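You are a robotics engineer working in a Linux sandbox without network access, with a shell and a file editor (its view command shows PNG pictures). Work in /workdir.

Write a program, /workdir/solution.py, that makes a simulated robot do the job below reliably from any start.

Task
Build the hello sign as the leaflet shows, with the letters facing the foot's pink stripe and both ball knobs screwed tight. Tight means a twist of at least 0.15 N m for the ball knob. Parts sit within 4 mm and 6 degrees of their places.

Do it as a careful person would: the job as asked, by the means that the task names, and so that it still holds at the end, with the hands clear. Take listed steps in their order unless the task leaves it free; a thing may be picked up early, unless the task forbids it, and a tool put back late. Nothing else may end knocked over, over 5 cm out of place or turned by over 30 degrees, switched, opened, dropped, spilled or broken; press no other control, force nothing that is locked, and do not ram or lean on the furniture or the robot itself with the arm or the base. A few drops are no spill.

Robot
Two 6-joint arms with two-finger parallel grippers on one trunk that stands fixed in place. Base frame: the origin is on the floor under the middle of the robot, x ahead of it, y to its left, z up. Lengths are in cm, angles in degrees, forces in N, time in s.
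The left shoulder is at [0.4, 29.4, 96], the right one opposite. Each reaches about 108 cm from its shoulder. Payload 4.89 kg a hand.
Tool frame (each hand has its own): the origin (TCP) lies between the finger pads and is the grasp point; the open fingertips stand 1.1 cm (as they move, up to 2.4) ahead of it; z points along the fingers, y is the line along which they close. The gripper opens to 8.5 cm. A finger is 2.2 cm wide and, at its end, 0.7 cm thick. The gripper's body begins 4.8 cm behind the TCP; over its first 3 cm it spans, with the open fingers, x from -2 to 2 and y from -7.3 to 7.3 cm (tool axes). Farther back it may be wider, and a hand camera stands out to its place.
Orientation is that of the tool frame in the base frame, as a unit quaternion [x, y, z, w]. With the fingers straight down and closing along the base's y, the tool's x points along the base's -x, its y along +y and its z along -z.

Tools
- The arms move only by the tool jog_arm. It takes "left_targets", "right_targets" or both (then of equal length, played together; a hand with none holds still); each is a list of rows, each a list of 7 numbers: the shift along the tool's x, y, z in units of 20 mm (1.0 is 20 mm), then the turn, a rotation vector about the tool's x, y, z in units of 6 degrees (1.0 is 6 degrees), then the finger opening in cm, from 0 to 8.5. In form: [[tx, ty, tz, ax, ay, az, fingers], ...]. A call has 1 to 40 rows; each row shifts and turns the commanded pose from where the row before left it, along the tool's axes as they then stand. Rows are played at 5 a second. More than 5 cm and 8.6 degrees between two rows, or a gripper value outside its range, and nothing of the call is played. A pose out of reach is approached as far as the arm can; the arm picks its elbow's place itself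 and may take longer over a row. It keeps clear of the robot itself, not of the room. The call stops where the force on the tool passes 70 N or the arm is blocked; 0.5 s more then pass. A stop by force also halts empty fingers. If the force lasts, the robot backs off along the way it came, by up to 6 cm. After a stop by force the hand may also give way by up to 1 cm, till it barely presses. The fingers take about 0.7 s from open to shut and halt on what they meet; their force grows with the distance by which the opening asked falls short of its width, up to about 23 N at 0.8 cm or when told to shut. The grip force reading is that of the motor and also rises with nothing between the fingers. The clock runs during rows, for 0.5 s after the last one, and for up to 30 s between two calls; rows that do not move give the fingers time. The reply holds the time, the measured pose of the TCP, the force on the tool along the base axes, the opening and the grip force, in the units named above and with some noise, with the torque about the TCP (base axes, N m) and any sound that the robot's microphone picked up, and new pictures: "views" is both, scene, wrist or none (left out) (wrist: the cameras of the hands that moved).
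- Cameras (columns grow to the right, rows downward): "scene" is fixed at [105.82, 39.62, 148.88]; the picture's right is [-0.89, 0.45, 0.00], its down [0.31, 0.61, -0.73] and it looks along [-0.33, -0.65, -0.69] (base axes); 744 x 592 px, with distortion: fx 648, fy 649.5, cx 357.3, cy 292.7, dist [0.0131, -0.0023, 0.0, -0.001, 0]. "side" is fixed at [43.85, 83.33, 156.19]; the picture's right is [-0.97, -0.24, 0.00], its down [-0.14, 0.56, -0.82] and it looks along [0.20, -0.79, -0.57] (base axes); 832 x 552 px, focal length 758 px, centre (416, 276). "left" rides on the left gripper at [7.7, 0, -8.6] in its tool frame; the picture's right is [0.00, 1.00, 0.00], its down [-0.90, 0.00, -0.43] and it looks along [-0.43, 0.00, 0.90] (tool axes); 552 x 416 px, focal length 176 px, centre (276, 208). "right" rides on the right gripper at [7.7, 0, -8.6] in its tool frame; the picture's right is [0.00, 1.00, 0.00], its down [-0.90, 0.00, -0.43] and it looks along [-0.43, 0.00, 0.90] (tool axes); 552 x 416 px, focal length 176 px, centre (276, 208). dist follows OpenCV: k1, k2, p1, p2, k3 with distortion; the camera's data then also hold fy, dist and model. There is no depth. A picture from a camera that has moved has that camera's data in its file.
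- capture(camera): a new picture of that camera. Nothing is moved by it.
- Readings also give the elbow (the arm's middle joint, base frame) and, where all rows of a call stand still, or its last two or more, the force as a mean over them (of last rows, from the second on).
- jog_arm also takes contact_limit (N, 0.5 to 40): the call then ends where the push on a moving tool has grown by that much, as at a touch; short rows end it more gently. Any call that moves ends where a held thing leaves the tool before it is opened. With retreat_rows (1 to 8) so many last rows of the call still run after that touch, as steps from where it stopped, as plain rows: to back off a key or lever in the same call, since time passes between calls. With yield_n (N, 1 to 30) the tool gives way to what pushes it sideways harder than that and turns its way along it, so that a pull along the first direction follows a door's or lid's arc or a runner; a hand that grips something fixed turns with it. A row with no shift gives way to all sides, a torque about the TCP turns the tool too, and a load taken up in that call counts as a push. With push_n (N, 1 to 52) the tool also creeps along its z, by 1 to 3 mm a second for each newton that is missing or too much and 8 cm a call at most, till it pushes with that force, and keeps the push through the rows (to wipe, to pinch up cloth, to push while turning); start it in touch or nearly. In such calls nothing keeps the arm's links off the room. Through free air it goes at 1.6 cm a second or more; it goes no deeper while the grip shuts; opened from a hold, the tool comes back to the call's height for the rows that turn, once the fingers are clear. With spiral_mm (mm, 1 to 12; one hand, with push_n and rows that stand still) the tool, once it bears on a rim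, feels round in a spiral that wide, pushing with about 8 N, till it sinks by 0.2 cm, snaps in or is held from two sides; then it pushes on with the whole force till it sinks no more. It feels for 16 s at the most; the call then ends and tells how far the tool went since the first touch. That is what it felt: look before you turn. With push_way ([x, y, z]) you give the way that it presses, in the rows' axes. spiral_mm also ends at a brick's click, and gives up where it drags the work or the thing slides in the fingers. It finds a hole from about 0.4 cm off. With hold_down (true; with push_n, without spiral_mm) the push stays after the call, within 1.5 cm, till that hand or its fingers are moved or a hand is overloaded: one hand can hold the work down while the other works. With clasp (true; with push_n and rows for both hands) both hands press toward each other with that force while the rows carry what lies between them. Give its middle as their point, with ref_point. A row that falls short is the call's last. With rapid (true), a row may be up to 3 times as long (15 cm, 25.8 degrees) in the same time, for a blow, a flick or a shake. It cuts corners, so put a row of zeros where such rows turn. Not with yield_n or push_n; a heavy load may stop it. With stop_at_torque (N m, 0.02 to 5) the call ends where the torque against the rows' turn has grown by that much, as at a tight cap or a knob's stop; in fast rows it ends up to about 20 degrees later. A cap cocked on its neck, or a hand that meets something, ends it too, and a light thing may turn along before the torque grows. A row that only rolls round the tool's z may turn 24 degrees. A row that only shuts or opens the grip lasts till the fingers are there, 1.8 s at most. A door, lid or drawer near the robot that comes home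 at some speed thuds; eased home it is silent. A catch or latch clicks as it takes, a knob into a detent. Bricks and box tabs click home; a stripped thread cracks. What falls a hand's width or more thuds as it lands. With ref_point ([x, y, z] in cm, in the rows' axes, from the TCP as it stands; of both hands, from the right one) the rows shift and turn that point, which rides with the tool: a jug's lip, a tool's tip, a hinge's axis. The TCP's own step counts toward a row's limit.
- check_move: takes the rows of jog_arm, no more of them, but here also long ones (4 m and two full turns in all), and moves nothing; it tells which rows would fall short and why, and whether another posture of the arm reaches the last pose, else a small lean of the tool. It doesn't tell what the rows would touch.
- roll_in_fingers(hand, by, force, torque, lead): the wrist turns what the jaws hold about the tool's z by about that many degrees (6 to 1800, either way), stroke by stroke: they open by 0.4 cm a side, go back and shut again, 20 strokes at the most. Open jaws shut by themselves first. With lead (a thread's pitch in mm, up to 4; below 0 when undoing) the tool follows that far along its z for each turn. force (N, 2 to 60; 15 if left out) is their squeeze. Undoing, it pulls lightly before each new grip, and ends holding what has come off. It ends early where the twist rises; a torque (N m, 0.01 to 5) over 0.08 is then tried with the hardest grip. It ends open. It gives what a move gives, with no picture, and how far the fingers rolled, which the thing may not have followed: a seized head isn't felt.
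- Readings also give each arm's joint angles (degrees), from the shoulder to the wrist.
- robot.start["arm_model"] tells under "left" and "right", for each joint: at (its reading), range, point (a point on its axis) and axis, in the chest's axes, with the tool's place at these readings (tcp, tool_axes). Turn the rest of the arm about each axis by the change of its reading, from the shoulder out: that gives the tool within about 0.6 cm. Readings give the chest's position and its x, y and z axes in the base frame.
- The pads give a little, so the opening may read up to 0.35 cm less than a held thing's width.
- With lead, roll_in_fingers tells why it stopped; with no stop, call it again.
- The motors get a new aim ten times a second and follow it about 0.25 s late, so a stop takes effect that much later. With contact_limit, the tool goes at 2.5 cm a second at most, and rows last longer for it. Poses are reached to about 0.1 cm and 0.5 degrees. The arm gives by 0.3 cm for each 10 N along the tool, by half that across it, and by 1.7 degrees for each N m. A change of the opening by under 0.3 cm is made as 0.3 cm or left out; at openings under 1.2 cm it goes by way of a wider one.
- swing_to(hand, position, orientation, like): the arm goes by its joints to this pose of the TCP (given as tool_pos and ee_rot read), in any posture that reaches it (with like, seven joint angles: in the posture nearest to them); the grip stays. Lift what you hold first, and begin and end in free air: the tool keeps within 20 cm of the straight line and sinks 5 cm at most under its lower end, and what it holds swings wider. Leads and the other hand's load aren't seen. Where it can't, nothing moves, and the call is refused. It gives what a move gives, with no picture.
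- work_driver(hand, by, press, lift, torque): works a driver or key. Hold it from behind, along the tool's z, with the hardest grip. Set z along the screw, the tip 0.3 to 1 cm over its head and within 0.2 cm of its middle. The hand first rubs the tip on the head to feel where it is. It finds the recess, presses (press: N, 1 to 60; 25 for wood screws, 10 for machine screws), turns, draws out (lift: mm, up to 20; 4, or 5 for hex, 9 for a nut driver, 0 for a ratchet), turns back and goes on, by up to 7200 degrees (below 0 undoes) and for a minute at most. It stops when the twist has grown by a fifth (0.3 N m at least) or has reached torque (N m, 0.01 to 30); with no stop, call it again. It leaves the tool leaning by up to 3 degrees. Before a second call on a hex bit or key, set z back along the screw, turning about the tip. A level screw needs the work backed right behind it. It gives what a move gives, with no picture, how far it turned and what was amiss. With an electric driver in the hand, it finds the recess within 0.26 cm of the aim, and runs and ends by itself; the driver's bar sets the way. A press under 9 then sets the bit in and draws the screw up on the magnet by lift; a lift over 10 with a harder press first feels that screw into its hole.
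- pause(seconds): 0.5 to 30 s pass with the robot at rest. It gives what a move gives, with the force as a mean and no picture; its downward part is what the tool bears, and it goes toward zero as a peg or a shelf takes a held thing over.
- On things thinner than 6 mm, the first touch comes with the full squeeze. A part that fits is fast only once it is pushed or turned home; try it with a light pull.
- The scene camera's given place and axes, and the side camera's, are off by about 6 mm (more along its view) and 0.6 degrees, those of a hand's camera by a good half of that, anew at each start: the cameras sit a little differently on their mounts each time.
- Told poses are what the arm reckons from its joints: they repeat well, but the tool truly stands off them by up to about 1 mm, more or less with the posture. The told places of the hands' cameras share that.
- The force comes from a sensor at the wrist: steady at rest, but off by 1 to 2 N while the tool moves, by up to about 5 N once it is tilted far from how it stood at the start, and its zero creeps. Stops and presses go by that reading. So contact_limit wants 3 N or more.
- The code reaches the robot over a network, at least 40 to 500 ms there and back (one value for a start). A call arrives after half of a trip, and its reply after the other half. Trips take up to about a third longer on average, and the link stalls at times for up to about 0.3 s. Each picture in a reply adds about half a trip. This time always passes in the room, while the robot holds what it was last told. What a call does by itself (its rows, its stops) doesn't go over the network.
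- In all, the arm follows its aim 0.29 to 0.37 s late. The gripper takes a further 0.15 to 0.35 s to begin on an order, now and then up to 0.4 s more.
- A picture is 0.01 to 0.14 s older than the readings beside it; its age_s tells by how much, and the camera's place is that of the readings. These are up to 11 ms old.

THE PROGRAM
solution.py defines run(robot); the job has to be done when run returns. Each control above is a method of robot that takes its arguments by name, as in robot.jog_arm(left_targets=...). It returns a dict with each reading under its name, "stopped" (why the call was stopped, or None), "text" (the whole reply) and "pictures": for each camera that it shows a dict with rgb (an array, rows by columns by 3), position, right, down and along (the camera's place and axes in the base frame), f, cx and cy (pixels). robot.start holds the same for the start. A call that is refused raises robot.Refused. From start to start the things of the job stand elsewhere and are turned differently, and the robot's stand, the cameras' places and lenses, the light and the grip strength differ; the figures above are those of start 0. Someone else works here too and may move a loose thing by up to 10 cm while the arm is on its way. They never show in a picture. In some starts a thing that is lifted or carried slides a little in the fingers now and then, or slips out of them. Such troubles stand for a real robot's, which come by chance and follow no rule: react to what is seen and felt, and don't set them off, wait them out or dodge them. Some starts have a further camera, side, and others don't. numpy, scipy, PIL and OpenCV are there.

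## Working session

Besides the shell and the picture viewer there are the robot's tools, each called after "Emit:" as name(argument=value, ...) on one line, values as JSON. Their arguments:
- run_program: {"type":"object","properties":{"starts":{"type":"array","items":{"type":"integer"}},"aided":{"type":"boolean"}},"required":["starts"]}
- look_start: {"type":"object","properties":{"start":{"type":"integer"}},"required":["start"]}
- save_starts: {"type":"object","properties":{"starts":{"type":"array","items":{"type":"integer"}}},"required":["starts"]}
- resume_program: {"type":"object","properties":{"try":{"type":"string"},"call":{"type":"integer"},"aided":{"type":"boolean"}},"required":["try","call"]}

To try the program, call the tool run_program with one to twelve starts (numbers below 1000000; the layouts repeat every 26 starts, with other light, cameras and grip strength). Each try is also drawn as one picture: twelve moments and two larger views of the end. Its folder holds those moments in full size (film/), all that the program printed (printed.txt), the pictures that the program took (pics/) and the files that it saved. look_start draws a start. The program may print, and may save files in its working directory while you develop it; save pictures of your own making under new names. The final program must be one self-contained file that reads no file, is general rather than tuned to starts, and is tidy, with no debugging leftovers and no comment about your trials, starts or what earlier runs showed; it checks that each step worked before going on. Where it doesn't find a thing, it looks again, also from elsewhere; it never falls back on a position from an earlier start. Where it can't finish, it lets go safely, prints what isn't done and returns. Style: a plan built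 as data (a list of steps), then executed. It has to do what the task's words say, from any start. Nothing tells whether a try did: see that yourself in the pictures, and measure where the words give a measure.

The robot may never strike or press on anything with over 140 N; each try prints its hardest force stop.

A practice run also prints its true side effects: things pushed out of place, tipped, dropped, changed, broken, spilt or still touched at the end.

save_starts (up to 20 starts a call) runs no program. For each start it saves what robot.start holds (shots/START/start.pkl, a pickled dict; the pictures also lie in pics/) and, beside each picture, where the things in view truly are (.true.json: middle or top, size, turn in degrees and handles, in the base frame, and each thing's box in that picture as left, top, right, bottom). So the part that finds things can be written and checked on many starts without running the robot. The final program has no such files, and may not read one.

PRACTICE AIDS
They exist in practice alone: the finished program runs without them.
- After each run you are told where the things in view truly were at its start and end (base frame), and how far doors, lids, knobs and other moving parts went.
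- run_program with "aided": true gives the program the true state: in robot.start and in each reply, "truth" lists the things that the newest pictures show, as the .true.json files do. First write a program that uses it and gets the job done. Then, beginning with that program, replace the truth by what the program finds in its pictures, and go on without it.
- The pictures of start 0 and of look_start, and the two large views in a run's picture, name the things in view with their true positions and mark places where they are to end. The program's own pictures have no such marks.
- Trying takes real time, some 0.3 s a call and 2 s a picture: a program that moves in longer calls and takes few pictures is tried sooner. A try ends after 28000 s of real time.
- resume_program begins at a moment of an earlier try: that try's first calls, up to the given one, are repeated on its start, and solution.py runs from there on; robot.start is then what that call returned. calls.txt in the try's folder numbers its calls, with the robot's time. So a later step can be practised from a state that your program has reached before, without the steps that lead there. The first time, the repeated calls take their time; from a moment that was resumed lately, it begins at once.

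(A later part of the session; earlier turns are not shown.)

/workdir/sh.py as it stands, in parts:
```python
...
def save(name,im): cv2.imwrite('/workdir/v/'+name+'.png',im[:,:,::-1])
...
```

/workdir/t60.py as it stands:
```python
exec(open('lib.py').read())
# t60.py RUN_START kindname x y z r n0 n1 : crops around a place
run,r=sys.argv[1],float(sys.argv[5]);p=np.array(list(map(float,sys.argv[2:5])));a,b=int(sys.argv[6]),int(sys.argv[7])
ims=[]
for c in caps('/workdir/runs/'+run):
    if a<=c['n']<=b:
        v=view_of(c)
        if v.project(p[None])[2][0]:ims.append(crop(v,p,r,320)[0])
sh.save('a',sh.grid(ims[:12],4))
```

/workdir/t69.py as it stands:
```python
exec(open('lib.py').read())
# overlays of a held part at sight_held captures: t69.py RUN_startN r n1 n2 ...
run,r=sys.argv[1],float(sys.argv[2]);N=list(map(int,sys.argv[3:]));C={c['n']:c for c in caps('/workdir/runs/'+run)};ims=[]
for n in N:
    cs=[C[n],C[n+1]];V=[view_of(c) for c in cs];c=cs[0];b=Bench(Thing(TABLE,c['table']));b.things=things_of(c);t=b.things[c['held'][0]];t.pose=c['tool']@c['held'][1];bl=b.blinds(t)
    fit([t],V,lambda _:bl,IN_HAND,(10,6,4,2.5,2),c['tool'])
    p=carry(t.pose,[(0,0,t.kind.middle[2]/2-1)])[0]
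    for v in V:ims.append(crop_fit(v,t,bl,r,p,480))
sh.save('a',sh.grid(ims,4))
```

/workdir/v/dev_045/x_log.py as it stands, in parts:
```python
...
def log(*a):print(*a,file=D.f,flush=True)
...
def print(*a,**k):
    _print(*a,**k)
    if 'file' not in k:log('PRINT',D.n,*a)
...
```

Emit:
run_program(starts=[2,78,57,60,62,67], aided=true)

```text
start 2: the program ran to its end; ended at 1519 s after 579 calls; force stops 0; side effects: none; picture: runs/046_start2/film.png
truly, at the start (base frame, cm): sign foot middle [78.8, -30.1, 76.0], turned 56.0 degrees; grooved post middle [92.6, -10.8, 75.2], turned -180.0 degrees; grooved post middle [91.4, -39.4, 75.2], turned -4.0 degrees; letter tile middle [74.0, -8.4, 76.8], turned -63.0 degrees; letter tile middle [79.0, 0.3, 75.9], turned 73.0 degrees; letter tile middle [85.0, -2.5, 75.9], turned -110.0 degrees; letter tile middle [58.9, -3.1, 75.9], turned 69.0 degrees; letter tile middle [65.2, -23.5, 75.9], turned 46.0 degrees; top rail middle [74.0, -63.3, 74.6], turned 159.0 degrees; heart topper middle [64.0, -58.7, 78.3], turned -90.0 degrees; wooden tulip middle [64.1, -53.1, 82.3], turned -90.0 degrees; wooden tulip middle [64.0, -42.0, 79.8], turned -90.0 degrees; wooden tulip middle [63.9, -47.7, 81.1], turned -90.0 degrees; ball knob middle [57.8, -63.9, 75.2], turned 114.0 degrees; ball knob middle [79.6, -55.4, 75.3], turned 56.0 degrees; tulip block middle [64.0, -50.5, 75.6], turned -90.0 degrees
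truly, at the end (base frame, cm): sign foot middle [78.8, -30.2, 76.0], turned 56.0 degrees; grooved post middle [76.6, -33.5, 87.0], turned 55.0 degrees; grooved post middle [81.0, -26.8, 87.0], turned -124.0 degrees; letter tile middle [78.9, -30.2, 79.9], turned 56.0 degrees; letter tile middle [78.9, -30.2, 87.5], turned 57.0 degrees; letter tile middle [78.9, -30.2, 83.7], turned 57.0 degrees; letter tile middle [78.9, -30.2, 91.3], turned 57.0 degrees; letter tile middle [78.9, -30.2, 95.1], turned 57.0 degrees; top rail middle [78.8, -30.2, 97.7], turned -123.0 degrees; heart topper middle [78.8, -30.2, 99.5], turned 57.0 degrees; wooden tulip middle [72.7, -35.7, 82.3], turned 41.0 degrees; wooden tulip middle [76.2, -37.8, 79.8], turned 75.0 degrees; wooden tulip middle [83.4, -23.5, 81.1], turned -94.0 degrees; ball knob middle [76.4, -33.7, 99.9], turned -125.0 degrees; ball knob middle [81.2, -26.6, 99.9], turned 161.0 degrees
Trouble while trying to plug in the right post: the post does not go home.

start 78: the program ran to its end; ended at 1713 s after 729 calls; force stops 0; side effects: none; picture: runs/046_start78/film.png
truly, at the start (base frame, cm): sign foot middle [81.0, -16.6, 76.0], turned 12.0 degrees; grooved post middle [94.7, -9.1, 75.2], turned 179.0 degrees; grooved post middle [95.5, -41.9, 75.2], turned 0.0 degrees; letter tile middle [64.5, -18.0, 75.9], turned 99.0 degrees; letter tile middle [67.3, -27.7, 75.9], turned 105.0 degrees; letter tile middle [91.1, -3.5, 75.9], turned 89.0 degrees; letter tile middle [80.2, -28.1, 75.9], turned -84.0 degrees; letter tile middle [74.1, 12.6, 75.9], turned 170.0 degrees; top rail middle [86.7, -31.2, 74.6], turned 79.0 degrees; heart topper middle [68.5, -52.1, 78.3], turned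 -82.0 degrees; wooden tulip middle [67.9, -46.5, 82.3], turned -82.0 degrees; wooden tulip middle [66.3, -35.6, 79.8], turned -82.0 degrees; wooden tulip middle [67.0, -41.1, 81.1], turned -82.0 degrees; ball knob middle [78.0, -48.2, 75.3], turned 141.0 degrees; ball knob middle [76.3, -39.8, 75.3], turned -51.0 degrees; tulip block middle [67.4, -44.0, 75.6], turned -82.0 degrees
truly, at the end (base frame, cm): sign foot middle [81.0, -16.5, 76.0], turned 12.0 degrees; grooved post middle [84.9, -15.7, 87.0], turned -169.0 degrees; grooved post middle [77.2, -17.3, 87.0], turned 10.0 degrees; letter tile middle [81.0, -16.6, 79.9], turned 12.0 degrees; letter tile middle [81.4, -17.6, 87.5], turned -5.0 degrees; letter tile middle [81.1, -16.6, 83.7], turned 12.0 degrees; letter tile middle [81.1, -16.6, 91.3], turned 12.0 degrees; letter tile middle [81.1, -16.6, 95.1], turned 12.0 degrees; top rail middle [81.1, -16.6, 97.7], turned 12.0 degrees; heart topper middle [81.1, -16.6, 99.5], turned -167.0 degrees; wooden tulip middle [72.8, -16.2, 82.3], turned -78.0 degrees; wooden tulip middle [73.8, -20.1, 79.8], turned 74.0 degrees; wooden tulip middle [88.9, -14.8, 81.0], turned 53.0 degrees; ball knob middle [76.8, -17.4, 99.9], turned -165.0 degrees; ball knob middle [85.3, -15.6, 99.9], turned -93.0 degrees
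Trouble while trying to plug in the right post: stopped in row 4 (right hand): the held thing left the tool; the commanded pose is now the measured one.
Trouble while trying to screw on the right knob: stopped in row 5 (right hand): the held thing left the tool; the commanded pose is now the measured one.

start 57: the program ran to its end; ended at 1527 s after 547 calls; force stops 0; side effects: none; picture: runs/046_start57/film.png
truly, at the start (base frame, cm): sign foot middle [64.7, 43.5, 76.0], turned -45.0 degrees; grooved post middle [61.3, 66.5, 75.2], turned -137.0 degrees; grooved post middle [85.6, 42.7, 75.2], turned 44.0 degrees; letter tile middle [49.1, 33.4, 75.9], turned 167.0 degrees; letter tile middle [37.1, 67.6, 75.9], turned -85.0 degrees; letter tile middle [50.4, 45.6, 75.9], turned 177.0 degrees; letter tile middle [56.6, 37.8, 75.9], turned 10.0 degrees; letter tile middle [65.7, 30.9, 75.9], turned 120.0 degrees; top rail middle [79.6, 31.9, 74.6], turned 77.0 degrees; heart topper middle [74.2, 12.2, 78.3], turned -46.0 degrees; wooden tulip middle [70.4, 16.4, 82.3], turned -46.0 degrees; wooden tulip middle [62.6, 24.2, 79.8], turned -46.0 degrees; wooden tulip middle [66.5, 20.1, 81.1], turned -46.0 degrees; ball knob middle [72.6, 53.6, 75.3], turned -51.0 degrees; ball knob middle [82.5, 13.7, 75.3], turned 137.0 degrees; tulip block middle [68.5, 18.1, 75.6], turned -46.0 degrees
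truly, at the end (base frame, cm): sign foot middle [64.7, 43.5, 76.0], turned -45.0 degrees; grooved post middle [61.9, 46.3, 87.0], turned -46.0 degrees; grooved post middle [67.5, 40.7, 87.0], turned 134.0 degrees; letter tile middle [64.6, 43.4, 79.9], turned -45.0 degrees; letter tile middle [64.7, 43.4, 87.5], turned -44.0 degrees; letter tile middle [64.7, 43.4, 83.7], turned -45.0 degrees; letter tile middle [64.7, 43.4, 91.3], turned -45.0 degrees; letter tile middle [64.7, 43.4, 95.1], turned -45.0 degrees; top rail middle [64.6, 43.5, 97.7], turned 135.0 degrees; heart topper middle [64.6, 43.4, 99.5], turned 135.0 degrees; wooden tulip middle [60.5, 50.7, 82.3], turned -88.0 degrees; wooden tulip middle [57.7, 47.5, 79.8], turned -37.0 degrees; wooden tulip middle [70.5, 37.9, 81.1], turned 148.0 degrees; ball knob middle [67.8, 40.4, 99.9], turned 113.0 degrees; ball knob middle [61.6, 46.5, 99.9], turned 82.0 degrees
Trouble while trying to slide in the letter L: the letter L does not go home.

start 60: the program ran to its end; ended at 1587 s after 662 calls; force stops 0; side effects: none; picture: runs/046_start60/film.png
truly, at the start (base frame, cm): sign foot middle [79.6, -13.4, 76.0], turned 177.0 degrees; grooved post middle [100.5, -3.1, 75.2], turned -180.0 degrees; grooved post middle [96.6, -31.4, 75.2], turned -9.0 degrees; letter tile middle [75.0, -28.2, 75.9], turned -150.0 degrees; letter tile middle [89.6, 11.1, 75.9], turned 142.0 degrees; letter tile middle [93.8, -5.1, 75.9], turned -153.0 degrees; letter tile middle [68.5, 0.9, 74.7], turned 103.0 degrees; letter tile middle [105.9, -7.4, 75.9], turned 98.0 degrees; top rail middle [92.5, -53.6, 74.6], turned -1.0 degrees; heart topper middle [75.5, -53.0, 78.3], turned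 -87.0 degrees; wooden tulip middle [75.4, -47.4, 82.3], turned -87.0 degrees; wooden tulip middle [74.7, -36.4, 79.8], turned -87.0 degrees; wooden tulip middle [74.9, -42.0, 81.1], turned -87.0 degrees; ball knob middle [67.0, -37.8, 75.3], turned 171.0 degrees; ball knob middle [87.2, -39.4, 75.3], turned 157.0 degrees; tulip block middle [75.1, -44.9, 75.6], turned -87.0 degrees
truly, at the end (base frame, cm): sign foot middle [78.5, -13.4, 76.0], turned 166.0 degrees; grooved post middle [82.4, -14.4, 87.0], turned 167.0 degrees; grooved post middle [74.6, -12.5, 87.0], turned -14.0 degrees; letter tile middle [78.6, -13.4, 79.9], turned 166.0 degrees; letter tile middle [78.5, -13.3, 87.5], turned 167.0 degrees; letter tile middle [78.5, -13.3, 83.7], turned 167.0 degrees; letter tile middle [78.5, -13.3, 91.3], turned 167.0 degrees; letter tile middle [78.5, -13.3, 95.1], turned 166.0 degrees; top rail middle [78.5, -13.4, 97.7], turned -14.0 degrees; heart topper middle [78.5, -13.4, 99.5], turned -14.0 degrees; wooden tulip middle [85.7, -17.4, 82.3], turned 151.0 degrees; wooden tulip middle [86.6, -13.3, 79.8], turned 120.0 degrees; wooden tulip middle [70.7, -11.5, 81.1], turned -59.0 degrees; ball knob middle [74.3, -12.4, 99.9], turned 120.0 degrees; ball knob middle [82.8, -14.4, 99.9], turned 84.0 degrees

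start 62: the program ran to its end; ended at 2168 s after 893 calls; force stops 0; side effects: none; picture: runs/046_start62/film.png
truly, at the start (base frame, cm): sign foot middle [85.1, -32.5, 76.0], turned -89.0 degrees; grooved post middle [103.1, -10.2, 75.2], turned 176.0 degrees; grooved post middle [102.0, -39.3, 75.2], turned 9.0 degrees; letter tile middle [95.7, -7.8, 74.7], turned -104.0 degrees; letter tile middle [70.3, -19.3, 75.9], turned -77.0 degrees; letter tile middle [93.5, -19.2, 75.9], turned -170.0 degrees; letter tile middle [90.9, 9.0, 75.9], turned -158.0 degrees; letter tile middle [77.0, -19.9, 75.9], turned -96.0 degrees; top rail middle [94.4, -43.4, 74.6], turned 93.0 degrees; heart topper middle [70.2, -55.2, 78.3], turned -89.0 degrees; wooden tulip middle [70.2, -49.5, 82.3], turned -89.0 degrees; wooden tulip middle [69.7, -38.5, 79.8], turned -89.0 degrees; wooden tulip middle [69.8, -44.1, 81.1], turned -89.0 degrees; ball knob middle [85.6, -60.0, 75.3], turned -157.0 degrees; ball knob middle [80.0, -49.7, 75.3], turned -55.0 degrees; tulip block middle [70.0, -47.0, 75.6], turned -89.0 degrees
truly, at the end (base frame, cm): sign foot middle [85.1, -32.5, 76.0], turned -89.0 degrees; grooved post middle [85.0, -28.5, 87.0], turned -89.0 degrees; grooved post middle [85.2, -36.5, 87.0], turned 91.0 degrees; letter tile middle [85.0, -32.6, 79.9], turned 91.0 degrees; letter tile middle [85.0, -32.5, 87.5], turned -89.0 degrees; letter tile middle [85.0, -32.5, 83.7], turned -89.0 degrees; letter tile middle [85.0, -32.5, 91.3], turned -89.0 degrees; letter tile middle [85.0, -32.5, 95.1], turned -89.0 degrees; top rail middle [85.1, -32.6, 97.7], turned 92.0 degrees; heart topper middle [85.2, -32.6, 99.5], turned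 -88.0 degrees; wooden tulip middle [87.1, -24.3, 82.3], turned 16.0 degrees; wooden tulip middle [83.0, -24.7, 79.8], turned -56.0 degrees; wooden tulip middle [85.2, -40.4, 81.1], turned 15.0 degrees; ball knob middle [85.2, -36.9, 99.9], turned -89.0 degrees; ball knob middle [85.0, -28.1, 99.9], turned 73.0 degrees
Trouble while trying to screw on the left knob: the knob does not find its way in.
Trouble while trying to screw on the left knob: the knob is not in the fingers as it should be.

start 67: the program ran to its end; ended at 1324 s after 509 calls; force stops 0; side effects: none; picture: runs/046_start67/film.png
truly, at the start (base frame, cm): sign foot middle [79.5, -22.4, 76.0], turned -107.0 degrees; grooved post middle [90.5, -9.5, 75.2], turned 173.0 degrees; grooved post middle [92.0, -39.2, 75.2], turned -9.0 degrees; letter tile middle [63.0, -26.1, 75.9], turned -84.0 degrees; letter tile middle [66.4, -18.1, 75.9], turned -144.0 degrees; letter tile middle [102.1, -7.3, 75.9], turned 167.0 degrees; letter tile middle [66.9, 10.9, 75.9], turned -36.0 degrees; letter tile middle [59.1, -8.1, 74.7], turned 81.0 degrees; top rail middle [75.3, -47.3, 74.6], turned -33.0 degrees; heart topper middle [60.3, -53.3, 78.3], turned -95.0 degrees; wooden tulip middle [61.0, -47.7, 82.3], turned -95.0 degrees; wooden tulip middle [61.8, -36.7, 79.8], turned -95.0 degrees; wooden tulip middle [61.2, -42.3, 81.1], turned -95.0 degrees; ball knob middle [73.8, -39.0, 75.3], turned -94.0 degrees; ball knob middle [67.6, -28.1, 75.3], turned 162.0 degrees; tile holder middle [72.5, -4.0, 75.1], turned -90.0 degrees
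truly, at the end (base frame, cm): sign foot middle [79.5, -22.4, 76.0], turned -107.0 degrees; grooved post middle [80.6, -18.6, 87.0], turned -107.0 degrees; grooved post middle [78.3, -26.2, 87.0], turned 72.0 degrees; letter tile middle [79.4, -22.4, 79.9], turned -107.0 degrees; letter tile middle [79.4, -22.4, 87.5], turned -107.0 degrees; letter tile middle [79.4, -22.3, 83.7], turned -107.0 degrees; letter tile middle [79.4, -22.3, 91.3], turned -107.0 degrees; letter tile middle [79.4, -22.3, 95.1], turned -107.0 degrees; top rail middle [79.5, -22.4, 97.7], turned 75.0 degrees; heart topper middle [79.5, -22.4, 99.5], turned 73.0 degrees; wooden tulip middle [83.7, -15.2, 82.3], turned -46.0 degrees; wooden tulip middle [79.7, -14.3, 79.8], turned -27.0 degrees; wooden tulip middle [77.2, -30.0, 81.0], turned 81.0 degrees; ball knob middle [78.2, -26.5, 99.9], turned 56.0 degrees; ball knob middle [80.7, -18.2, 99.9], turned 103.0 degrees
```

```bash
cd /workdir; python3 lg.py 46 | cut -c1-330 | head -70
```

```text
== uns/046_start2
FIND 67 foot 9 lead 0 like 1429 0.29 [79.13 -31.29 76. ] [0.33 -1.19 -0. ] yaw -8 tilt 0/0
FIND 72 post 14 lead 1 like 952 0.91 [91.51 -38.26 75.2 ] [0.19 2.24 -0. ] yaw -180 tilt 90/90
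FIND 78 post 16 lead 17 like 1140 0.89 [91.5 -38.26 75.2 ] [0.17 2.24 -0. ] yaw -180 tilt 90/90
REFIT 86 check_bench post True like 93 0.89 moved 0.06 0.1 -> [0.16 2.28 -0. ] yaw -180 tilt 90/90
REFIT 95 sight_held post True like 130 0.85 moved 0.17 0.6 -> [-0.06 0.06 2.2 ] yaw -180 tilt 1/180
PRINT 98 plug in the right post: the post does not go home.
PRINT 579 FINAL post 0.06/1/0, post 0.10/0/0, O 0.06/0/0, L 0.06/1/0, L 0.06/1/0, E 0.06/1/0, H 0.06/1/0, rail 0.00/1/0, knob 0.12/0/0, knob 0.04/0/0, heart 0.05/1/0, yellow 0.05/0/0, red 0.11/0/2, purple 0.16/0/2
86:post^ 121:post~ 140:post 160:post^ 181:post 199:O 221:L 244:L 266:E 292:H 314:rail~ 328:rail 349:knob~ 370:knob 399:knob~ 420:knob~ 444:knob 471:red~ 490:heart 515:yellow 538:red 561:purple
END 579 1518.6 cpu 148
== ns/046_start57
DOUBT 75 ['knob']
PRINT 192 slide in the L: the L does not go home.
PRINT 547 FINAL post 0.07/1/0, post 0.07/1/0, O 0.04/0/0, L 0.08/0/0, L 0.08/1/0, E 0.08/0/0, H 0.08/0/0, rail 0.10/0/0, knob 0.08/0/0, knob 0.04/0/0, heart 0.15/0/0, yellow 0.02/0/0, red 0.06/0/0, purple 0.16/0/1
53:post 92:post^ 115:post 135:O 157:L 181:L 208:L 230:E 254:H 276:rail 296:knob~ 316:knob~ 335:knob 363:knob~ 385:knob~ 407:knob 435:heart~ 453:heart 478:yellow 501:red 529:purple
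END 547 1526.5 cpu 166
== ns/046_start60
PRINT 662 FINAL post 0.08/1/0, post 0.06/0/0, O 0.13/0/0, L 0.02/1/0, L 0.02/1/0, E 0.02/1/0, H 0.02/0/0, rail 0.00/0/0, knob 0.08/0/0, knob 0.04/0/0, heart 0.05/0/0, yellow 0.11/0/0, red 0.12/0/2, purple 0.06/0/1
45:foot 62:L~ 77:post~ 97:post 122:post^ 144:post 164:O 189:L 215:L~ 230:L 254:E~ 269:E 308:yellow~ 327:purple~ 357:H~ 375:H~ 389:H 424:rail~ 438:rail 458:knob~ 476:knob 503:knob~ 525:knob 552:red~ 570:heart 592:yellow 616:red 636:purple
END 662 1586.7 cpu 152
== ns/046_start62
FIND 75 post 2 lead 0 like 30 0.71 [81.74 -3.79 76.2 ] [-2.16 0.11 -0. ] yaw 180 tilt 90/90
DOUBT 104 ['rail']
REFIT 457 sight_held knob True like 25 0.79 moved 0.21 1.1 -> [0.14 -0.09 0.49] yaw 55 tilt 1/71
REFIT 470 sight_held knob True like 26 0.76 moved 0.01 0.1 -> [0.1 -0.04 0.48] yaw 55 tilt 0/71
PRINT 509 screw on the left knob: the knob does not find its way in.
PRINT 554 screw on the left knob: the knob is not in the fingers as it should be.
PRINT 893 FINAL post 0.05/0/0, post 0.05/0/0, O 0.10/0/180, L 0.00/0/0, L 0.00/0/0, E 0.00/0/0, H 0.00/0/0, rail 0.10/1/0, knob 0.05/0/0, knob 0.05/0/0, heart 0.15/1/0, yellow 0.16/0/2, red 0.17/0/2, purple 0.13/0/1
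64:post~ 84:post^ 118:post 138:post~ 157:post 179:O~ 192:O~ 205:O 229:L~ 242:L 267:L 291:E~ 304:E 327:H 366:rail~ 381:rail 403:knob~ 430:knob~ 449:knob 532:knob~ 552:knob 574:knob~ 594:knob~ 615:knob 689:knob~ 714:knob~ 735:knob 763:red~ 783:purple~ 803:heart 827:yellow 849:red 871:purple
END 893 2168.2 cpu 244
== ns/046_start67
DOUBT 168 ['knob']
PRINT 509 FINAL post 0.08/0/0, post 0.08/1/0, O 0.03/0/0, L 0.07/0/0, L 0.03/0/0, E 0.07/0/0, H 0.07/0/0, rail 0.00/2/0, knob 0.06/0/0, knob 0.09/0/0, heart 0.05/0/0, yellow 0.04/0/0, red 0.18/0/2, purple 0.08/0/0
49:L~ 63:post^ 87:post 106:post~ 119:post 142:O 178:L 203:L 226:E 250:H~ 264:H 287:rail 308:knob~ 329:knob 356:knob~ 377:knob 405:red~ 424:heart 448:yellow 469:red 491:purple
END 509 1323.8 cpu 119
== ns/046_start78
PRINT 52 plug in the right post: stopped in row 4 (right hand): the held thing left the tool.
DOUBT 206 ['E']
REFIT 283 sight_held L True like 89 0.52 moved 0.56 2.2 -> [-0.09 0.07 0.86] yaw 1 tilt 2/13
REFIT 283 sight post True like 66 0.69 moved 0.03 0.9 -> [0.23 -0.46 -0.4 ] yaw 1 tilt 1/4
REFIT 296 sight_held L True like 88 0.54 moved 0.11 0.3 -> [0.01 0.17 0.77] yaw 1 tilt 0/16
REFIT 296 sight post True like 75 0.64 moved 0.00 0.2 -> [0.25 -0.54 -0.4 ] yaw 1 tilt 1/4
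REFIT 324 confirm L True like 82 0.43 moved 0.12 0.1 -> [-0.04 0.99 -1.03] yaw 11 tilt 0/11
PRINT 465 screw on the right knob: stopped in row 5 (right hand): the held thing left the tool.
DOUBT 501 ['knob']
PRINT 729 FINAL post 0.12/2/0, post 0.06/1/0, O 0.02/0/0, L 0.08/0/0, L 1.07/17/0, E 0.08/0/1, H 0.08/0/1, rail 0.14/0/0, knob 0.06/0/0, knob 0.04/0/0, heart 0.15/1/0, yellow 0.07/0/0, red 0.11/0/2, purple 0.09/0/0
77:post^ 145:post 163:post~ 177:post 216:O 240:L~ 254:L 275:L 328:E~ 355:E 375:H 396:rail 416:knob~ 436:knob~ 461:knob~ 479:knob~ 509:knob 536:knob~ 555:knob~ 576:knob 603:red~ 622:heart~ 640:heart 661:yellow 682:red 706:purple
END 729 1712.6 cpu 183
```

```bash
cd /workdir && python3 lg.py 46_78 275 325 | grep -v "^[0-9]* feel_in" | cut -c1-150 | sed 's/<enter<put//; s/stopped in//' ; python3 t69.py 046_start78 7 282 295 && cp v/a.png v/b.png; python3 t60.py 046_start78 81.2 -17 88 9 322 328; python3 -c "
from PIL import Image
a=Image.open('/workdir/v/a.png');b=Image.open('/workdir/v/b.png').resize((1280,320));c=Image.new('RGB',(1280,320+a.size[1]));c.paste(b);c.paste(a,(0,320));c.save('/workdir/v/a.png')"
```

```text
== ns/046_start78
275 capture scene capture<glance
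REFIT 275 check_bench L True like 95 0.83 moved 0.03 0.1 | [0.06 0.1 -0. ] yaw -0 tilt 0/0 -> [0.09 0.11 -0. ] yaw -0 tilt 0/0
CARRY 275 L last cost 0.7 g 8 1.4 slants 0 0 wider 0.0 to [81.06 -16.49 90.5 ]
276 line<take<carry 3 {cl: 8} 569.6 [67.39, -27.63, 77.89] [0.2, 1.0, 0.3] 2.58
277 stay<grip<take<carry 3 571.2 [67.41, -27.65, 77.9] [0.5, 0.6, 0.3] 1.41
278 line<lift<carry 1 572.1 [67.43, -27.66, 78.92] [-0.3, 0.0, -0.5] 1.41
279 follow<go<travel<carry 7 574.4 [70.37, -27.34, 91.62] [0.0, 0.0, -0.2] 1.41
280 follow<go<travel<carry 15 578.1 [81.2, -24.66, 102.45] [0.4, -0.2, 0.1] 1.41
281 follow<go<travel<carry 5 579.8 [81.1, -16.63, 102.05] [0.2, -3.1, 0.3] 1.41
282 capture right capture<sight_held
283 capture scene capture<sight_held
REFIT 283 sight_held L True like 89 0.52 moved 0.56 2.2 | [-0.09 0.06 1.42] yaw 1 tilt 0/13 -> [-0.09 0.07 0.86] yaw 1 tilt 2/13
REFIT 283 sight foot True like 385 0.79 moved 0.14 0.1 | [0.06 0.01 -0.2 ] yaw -0 tilt 0/2 -> [0.05 0.14 -0.2 ] yaw -0 tilt 0/2
REFIT 283 sight post True like 139 0.59 moved 0.03 1.0 | [0.01 -0.38 -0.28] yaw -1 tilt 1/2 -> [0.14 -0.24 -0.28] yaw -0 tilt 1/2
REFIT 283 sight post True like 66 0.69 moved 0.03 0.9 | [0.07 -0.53 -0.4 ] yaw 0 tilt 1/4 -> [0.23 -0.46 -0.4 ] yaw 1 tilt 1/4
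285 line<lower<feel_in 10 {cl: 3} 582.9 [81.31, -16.32, 101.85] [0.2, -2.2, 0.7] 1.41  row 5 TOUCH
287 line<lower<feel_in 10 {cl: 3} 586.0 [81.5, -16.16, 101.79] [0.5, -2.7, 0.1] 1.44  row 6 TOUCH
289 line<lower<feel_in 10 {cl: 3} 588.9 [81.15, -16.36, 101.87] [0.8, -2.1, 0.6] 1.44  row 5 TOUCH
291 line<lower<feel_in 10 {cl: 3} 591.8 [81.29, -16.19, 101.86] [1.1, -2.1, -0.2] 1.44  row 5 TOUCH
293 line<lower<feel_in 10 {cl: 3} 594.8 [81.28, -16.24, 101.77] [0.9, -2.6, 1.0] 1.44  row 6 TOUCH
295 capture right capture<sight_held
296 capture scene capture<sight_held
REFIT 296 sight_held L True like 88 0.54 moved 0.11 0.3 | [-0.05 0.18 0.86] yaw 1 tilt 0/16 -> [0.01 0.17 0.77] yaw 1 tilt 0/16
REFIT 296 sight foot True like 381 0.79 moved 0.01 0.0 | [0.05 0.14 -0.2 ] yaw -0 tilt 0/2 -> [0.04 0.16 -0.2 ] yaw -0 tilt 0/2
REFIT 296 sight post True like 126 0.60 moved 0.01 0.3 | [0.13 -0.32 -0.28] yaw -0 tilt 1/2 -> [0.13 -0.28 -0.28] yaw -0 tilt 1/2
REFIT 296 sight post True like 75 0.64 moved 0.00 0.2 | [0.22 -0.55 -0.4 ] yaw 1 tilt 1/4 -> [0.25 -0.54 -0.4 ] yaw 1 tilt 1/4
298 line<lower<feel_in 10 {cl: 4} 599.2 [81.27, -16.19, 101.8] [0.8, -1.8, 0.9] 1.44  row 7 TOUCH
300 line<lower<feel_in 10 {cl: 4} 602.5 [81.47, -16.15, 101.7] [0.3, -2.2, 0.0] 1.44  row 7 TOUCH
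302 line<lower<feel_in 10 {cl: 4} 606.0 [81.64, -16.12, 101.66] [1.1, -2.0, -0.3] 1.44  row 8 TOUCH
304 line<lower<feel_in 10 {cl: 4} 609.2 [81.47, -16.11, 101.74] [1.2, -1.8, 0.6] 1.44  row 7 TOUCH
306 line<lower<feel_in 10 {cl: 4} 612.5 [81.44, -16.11, 101.68] [0.7, -2.4, 0.5] 1.44  row 7 TOUCH
308 line<lower<feel_in 10 {cl: 4} 615.8 [81.52, -15.97, 101.72] [0.5, -1.8, 0.3] 1.44  row 7 TOUCH
310 line<lower<feel_in 10 {cl: 4} 619.1 [81.41, -16.3, 101.71] [0.9, -1.8, 0.6] 1.44  row 7 TOUCH
312 line<lower<feel_in 10 {cl: 4} 622.3 [81.3, -15.99, 101.79] [0.2, -1.4, -0.1] 1.44  row 6 TOUCH
314 line<lower<feel_in 10 {cl: 4} 625.8 [81.57, -16.31, 101.65] [0.5, -2.1, 0.5] 1.44  row 8 TOUCH
316 line<lower<feel_in 10 {cl: 4} 629.1 [81.48, -16.08, 101.8] [0.1, -2.2, 0.7] 1.44  row 7 TOUCH
318 line<lower<feel_in 10 {cl: 4} 633.0 [81.43, -16.09, 100.94] [-0.1, -2.4, 1.8] 1.44
319 line<lower<put<build_in<do 16 {cl: 5} 634.5 [81.44, -16.16, 100.09] [-1.1, -2.8, -0.3] 1.44  row 4 TOUCH
320 stay<grip<release<put<build_in 3 636.2 [81.47, -16.04, 100.1] [-0.2, -0.8, -0.2] 2.62
321 line<release<put<build_in<do 3 637.5 [81.6, -16.01, 104.55] [0.1, 0.3, 0.5] 2.62
322 follow<go<look<look_at 5 639.4 [84.04, -22.44, 106.36] [-0.1, -0.1, -0.7] 2.62
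323 follow<go<look<look_at 8 641.7 [87.88, -25.71, 89.7] [-0.6, 0.6, -0.2] 2.62
324 capture right capture<look
REFIT 324 confirm L True like 82 0.43 moved 0.12 0.1 | [-0.14 0.96 -1.1 ] yaw 11 tilt 0/11 -> [-0.04 0.99 -1.03] yaw 11 tilt 0/11
STEP 324 slide in the E t 641.7 cpu 124
325 stay<grip<approach<reach_for 3 643.6 [87.89, -25.71, 89.65] [-0.2, 0.5, 0.0] 2.62
```

View /workdir/v/a.png

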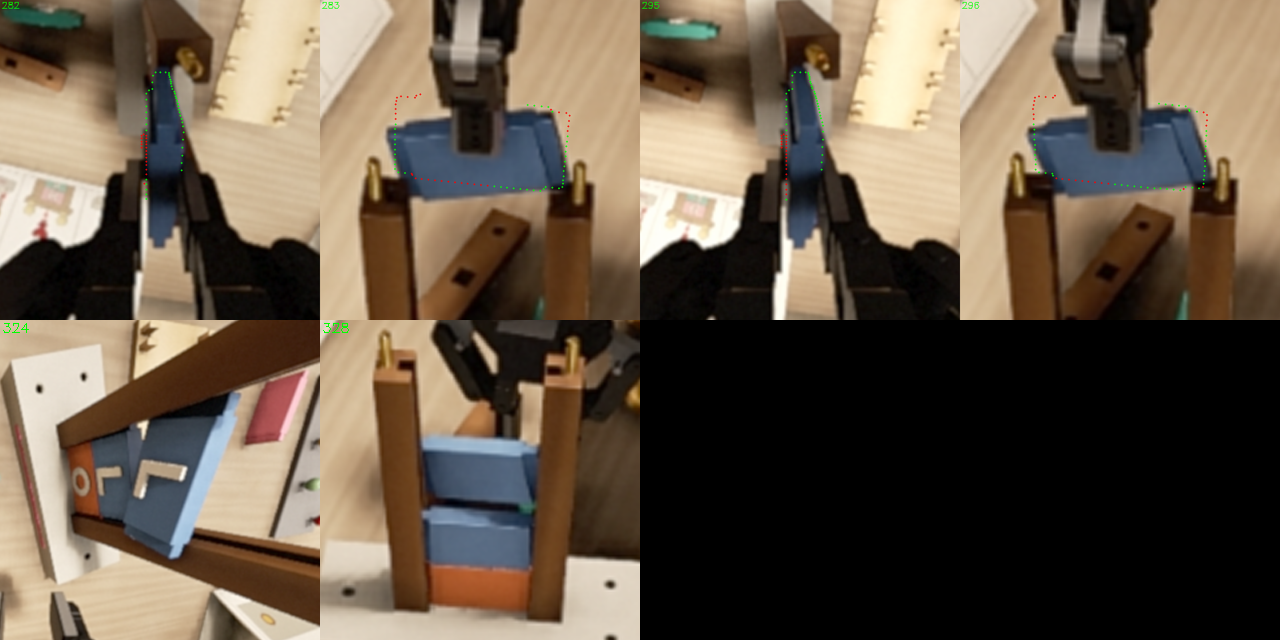

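```bash
cd /workdir; cat > t80.py <<'E'
import glob,re,collections,numpy as np
S=collections.defaultdict(list)
for f in sorted(glob.glob('runs/0*/log.txt')):
    if int(f[5:8])<int(__import__('sys').argv[1]):continue
    for l in open(f):
        m=re.match(r'REFIT (\d+) (sight_held|confirm)\S* (.*) (True|False|None) like (\d+) (\S+) moved (\S+) (\S+) \| err \[([^\]]*)\] yaw (\S+) tilt (\S+) -> err \[([^\]]*)\] yaw \S+ tilt (\S+)',l)
        if not m:continue
        a,b=(np.array(m[k].split(),float) for k in (9,12));k='tile' if 'letter' in m[3] else m[3].split()[-1]
        if m[4]!='None':S[m[2],k].append(float(m[6]))
        if m[2]=='sight_held' and np.linalg.norm(a)>.6 or float(m[6])<.62 and m[4]!='None':print(f[6:17].replace('start','').strip('/l'),m[1],m[2][:4],m[3][-6:],m[4],m[5],m[6],a,b,m[13])
for k,v in sorted(S.items()):print(k,len(v),np.percentile(v,[0,3,10,50]).round(2))
E
python3 t80.py 38
```

```text
38_24 427 conf rail True 100 0.50 [0.05 0.03 0.  ] [ 0.07  0.08 -0.04] 0/0
42_1 172 sigh tter O True 55 0.43 [0.06 0.05 0.14] [0.07 0.02 0.11] 0/1
42_14 89 sigh post True 107 0.70 [-1.23  0.03  0.12] [-0.04  0.04  0.08] 1/1
42_17 85 sigh post True 124 0.95 [-0.8   0.33  0.49] [-0.02 -0.01  0.23] 2/2
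42_17 256 conf tter L True 62 0.55 [0.06 0.01 0.  ] [ 0.12 -0.02 -0.07] 0/180
42_17 291 sigh tter E True 59 0.88 [-0.05 -0.07  1.02] [-0.09 -0.12  1.02] 0/1
42_9 227 sigh tter L True 63 0.72 [ 0.6   0.74 -0.08] [ 0.55  0.7  -0.09] 1/1
42_9 240 sigh tter L True 50 0.91 [ 0.54  0.7  -0.14] [0.07 0.24 0.08] 4/1
42_9 396 sigh rail True 99 0.30 [-0.03  0.13 -0.03] [0.17 0.35 0.17] 1/0
42_9 406 conf rail True 123 0.39 [-0.01  0.21 -0.  ] [ 0.05  0.18 -0.06] 0/0
43_12 306 sigh rail True 112 0.31 [-0.06 -0.1  -0.03] [ 0.08  0.06 -0.05] 1/1
43_17 92 sigh post True 121 0.94 [-0.79  0.33  0.09] [-0.06 -0.02  0.05] 3/3
43_17 336 sigh tter E True 59 0.87 [-0.    0.04  0.6 ] [-0.02  0.09  0.53] 0/1
43_17 381 sigh rail True 105 0.45 [ 0.05 -0.01  0.01] [0.12 0.21 0.23] 1/0
43_2 103 sigh post True 129 0.85 [ 0.03 -0.05  2.21] [0.   0.01 2.16] 0/180
43_2 310 conf tter L True 44 0.52 [ 0.03  0.03 -0.  ] [0.06 0.11 0.02] 0/0
46_2 95 sigh post True 130 0.85 [-0.1   0.09  2.19] [-0.06  0.06  2.2 ] 1/180
46_2 261 conf tter L True 44 0.51 [-0.07 -0.06 -0.  ] [-0.05 -0.01 -0.02] 0/0
46_60 533 sigh knob True 22 0.52 [-0.05 -0.06 -0.09] [-0.07 -0.12 -0.04] 1/1
46_62 134 conf post True 50 0.56 [ 0.07 -0.01 -0.05] [ 0.02  0.01 -0.05] 0/0
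46_78 283 sigh tter L True 89 0.52 [-0.09  0.06  1.42] [-0.09  0.07  0.86] 2/13
46_78 296 sigh tter L True 88 0.54 [-0.05  0.18  0.86] [0.01 0.17 0.77] 0/16
46_78 324 conf tter L True 82 0.43 [-0.14  0.96 -1.1 ] [-0.04  0.99 -1.03] 0/11
46_78 517 sigh knob True 26 0.61 [-0.    0.18 -0.01] [-0.01  0.18  0.01] 0/1
('confirm', 'heart') 20 [0.65 0.71 0.76 0.93]
('confirm', 'knob') 43 [0.68 0.77 0.8  0.94]
('confirm', 'post') 46 [0.56 0.65 0.7  0.86]
('confirm', 'rail') 21 [0.39 0.46 0.7  0.78]
('confirm', 'tile') 114 [0.43 0.58 0.71 0.96]
('confirm', 'tulip') 65 [0.7  0.79 0.86 0.95]
('sight_held', 'heart') 16 [0.65 0.66 0.68 0.8 ]
('sight_held', 'knob') 34 [0.52 0.61 0.66 0.77]
('sight_held', 'post') 74 [0.7  0.78 0.83 0.9 ]
('sight_held', 'rail') 16 [0.3  0.3  0.38 0.76]
('sight_held', 'tile') 90 [0.43 0.65 0.74 0.9 ]
('sight_held', 'tulip') 61 [0.63 0.65 0.78 0.93]
```

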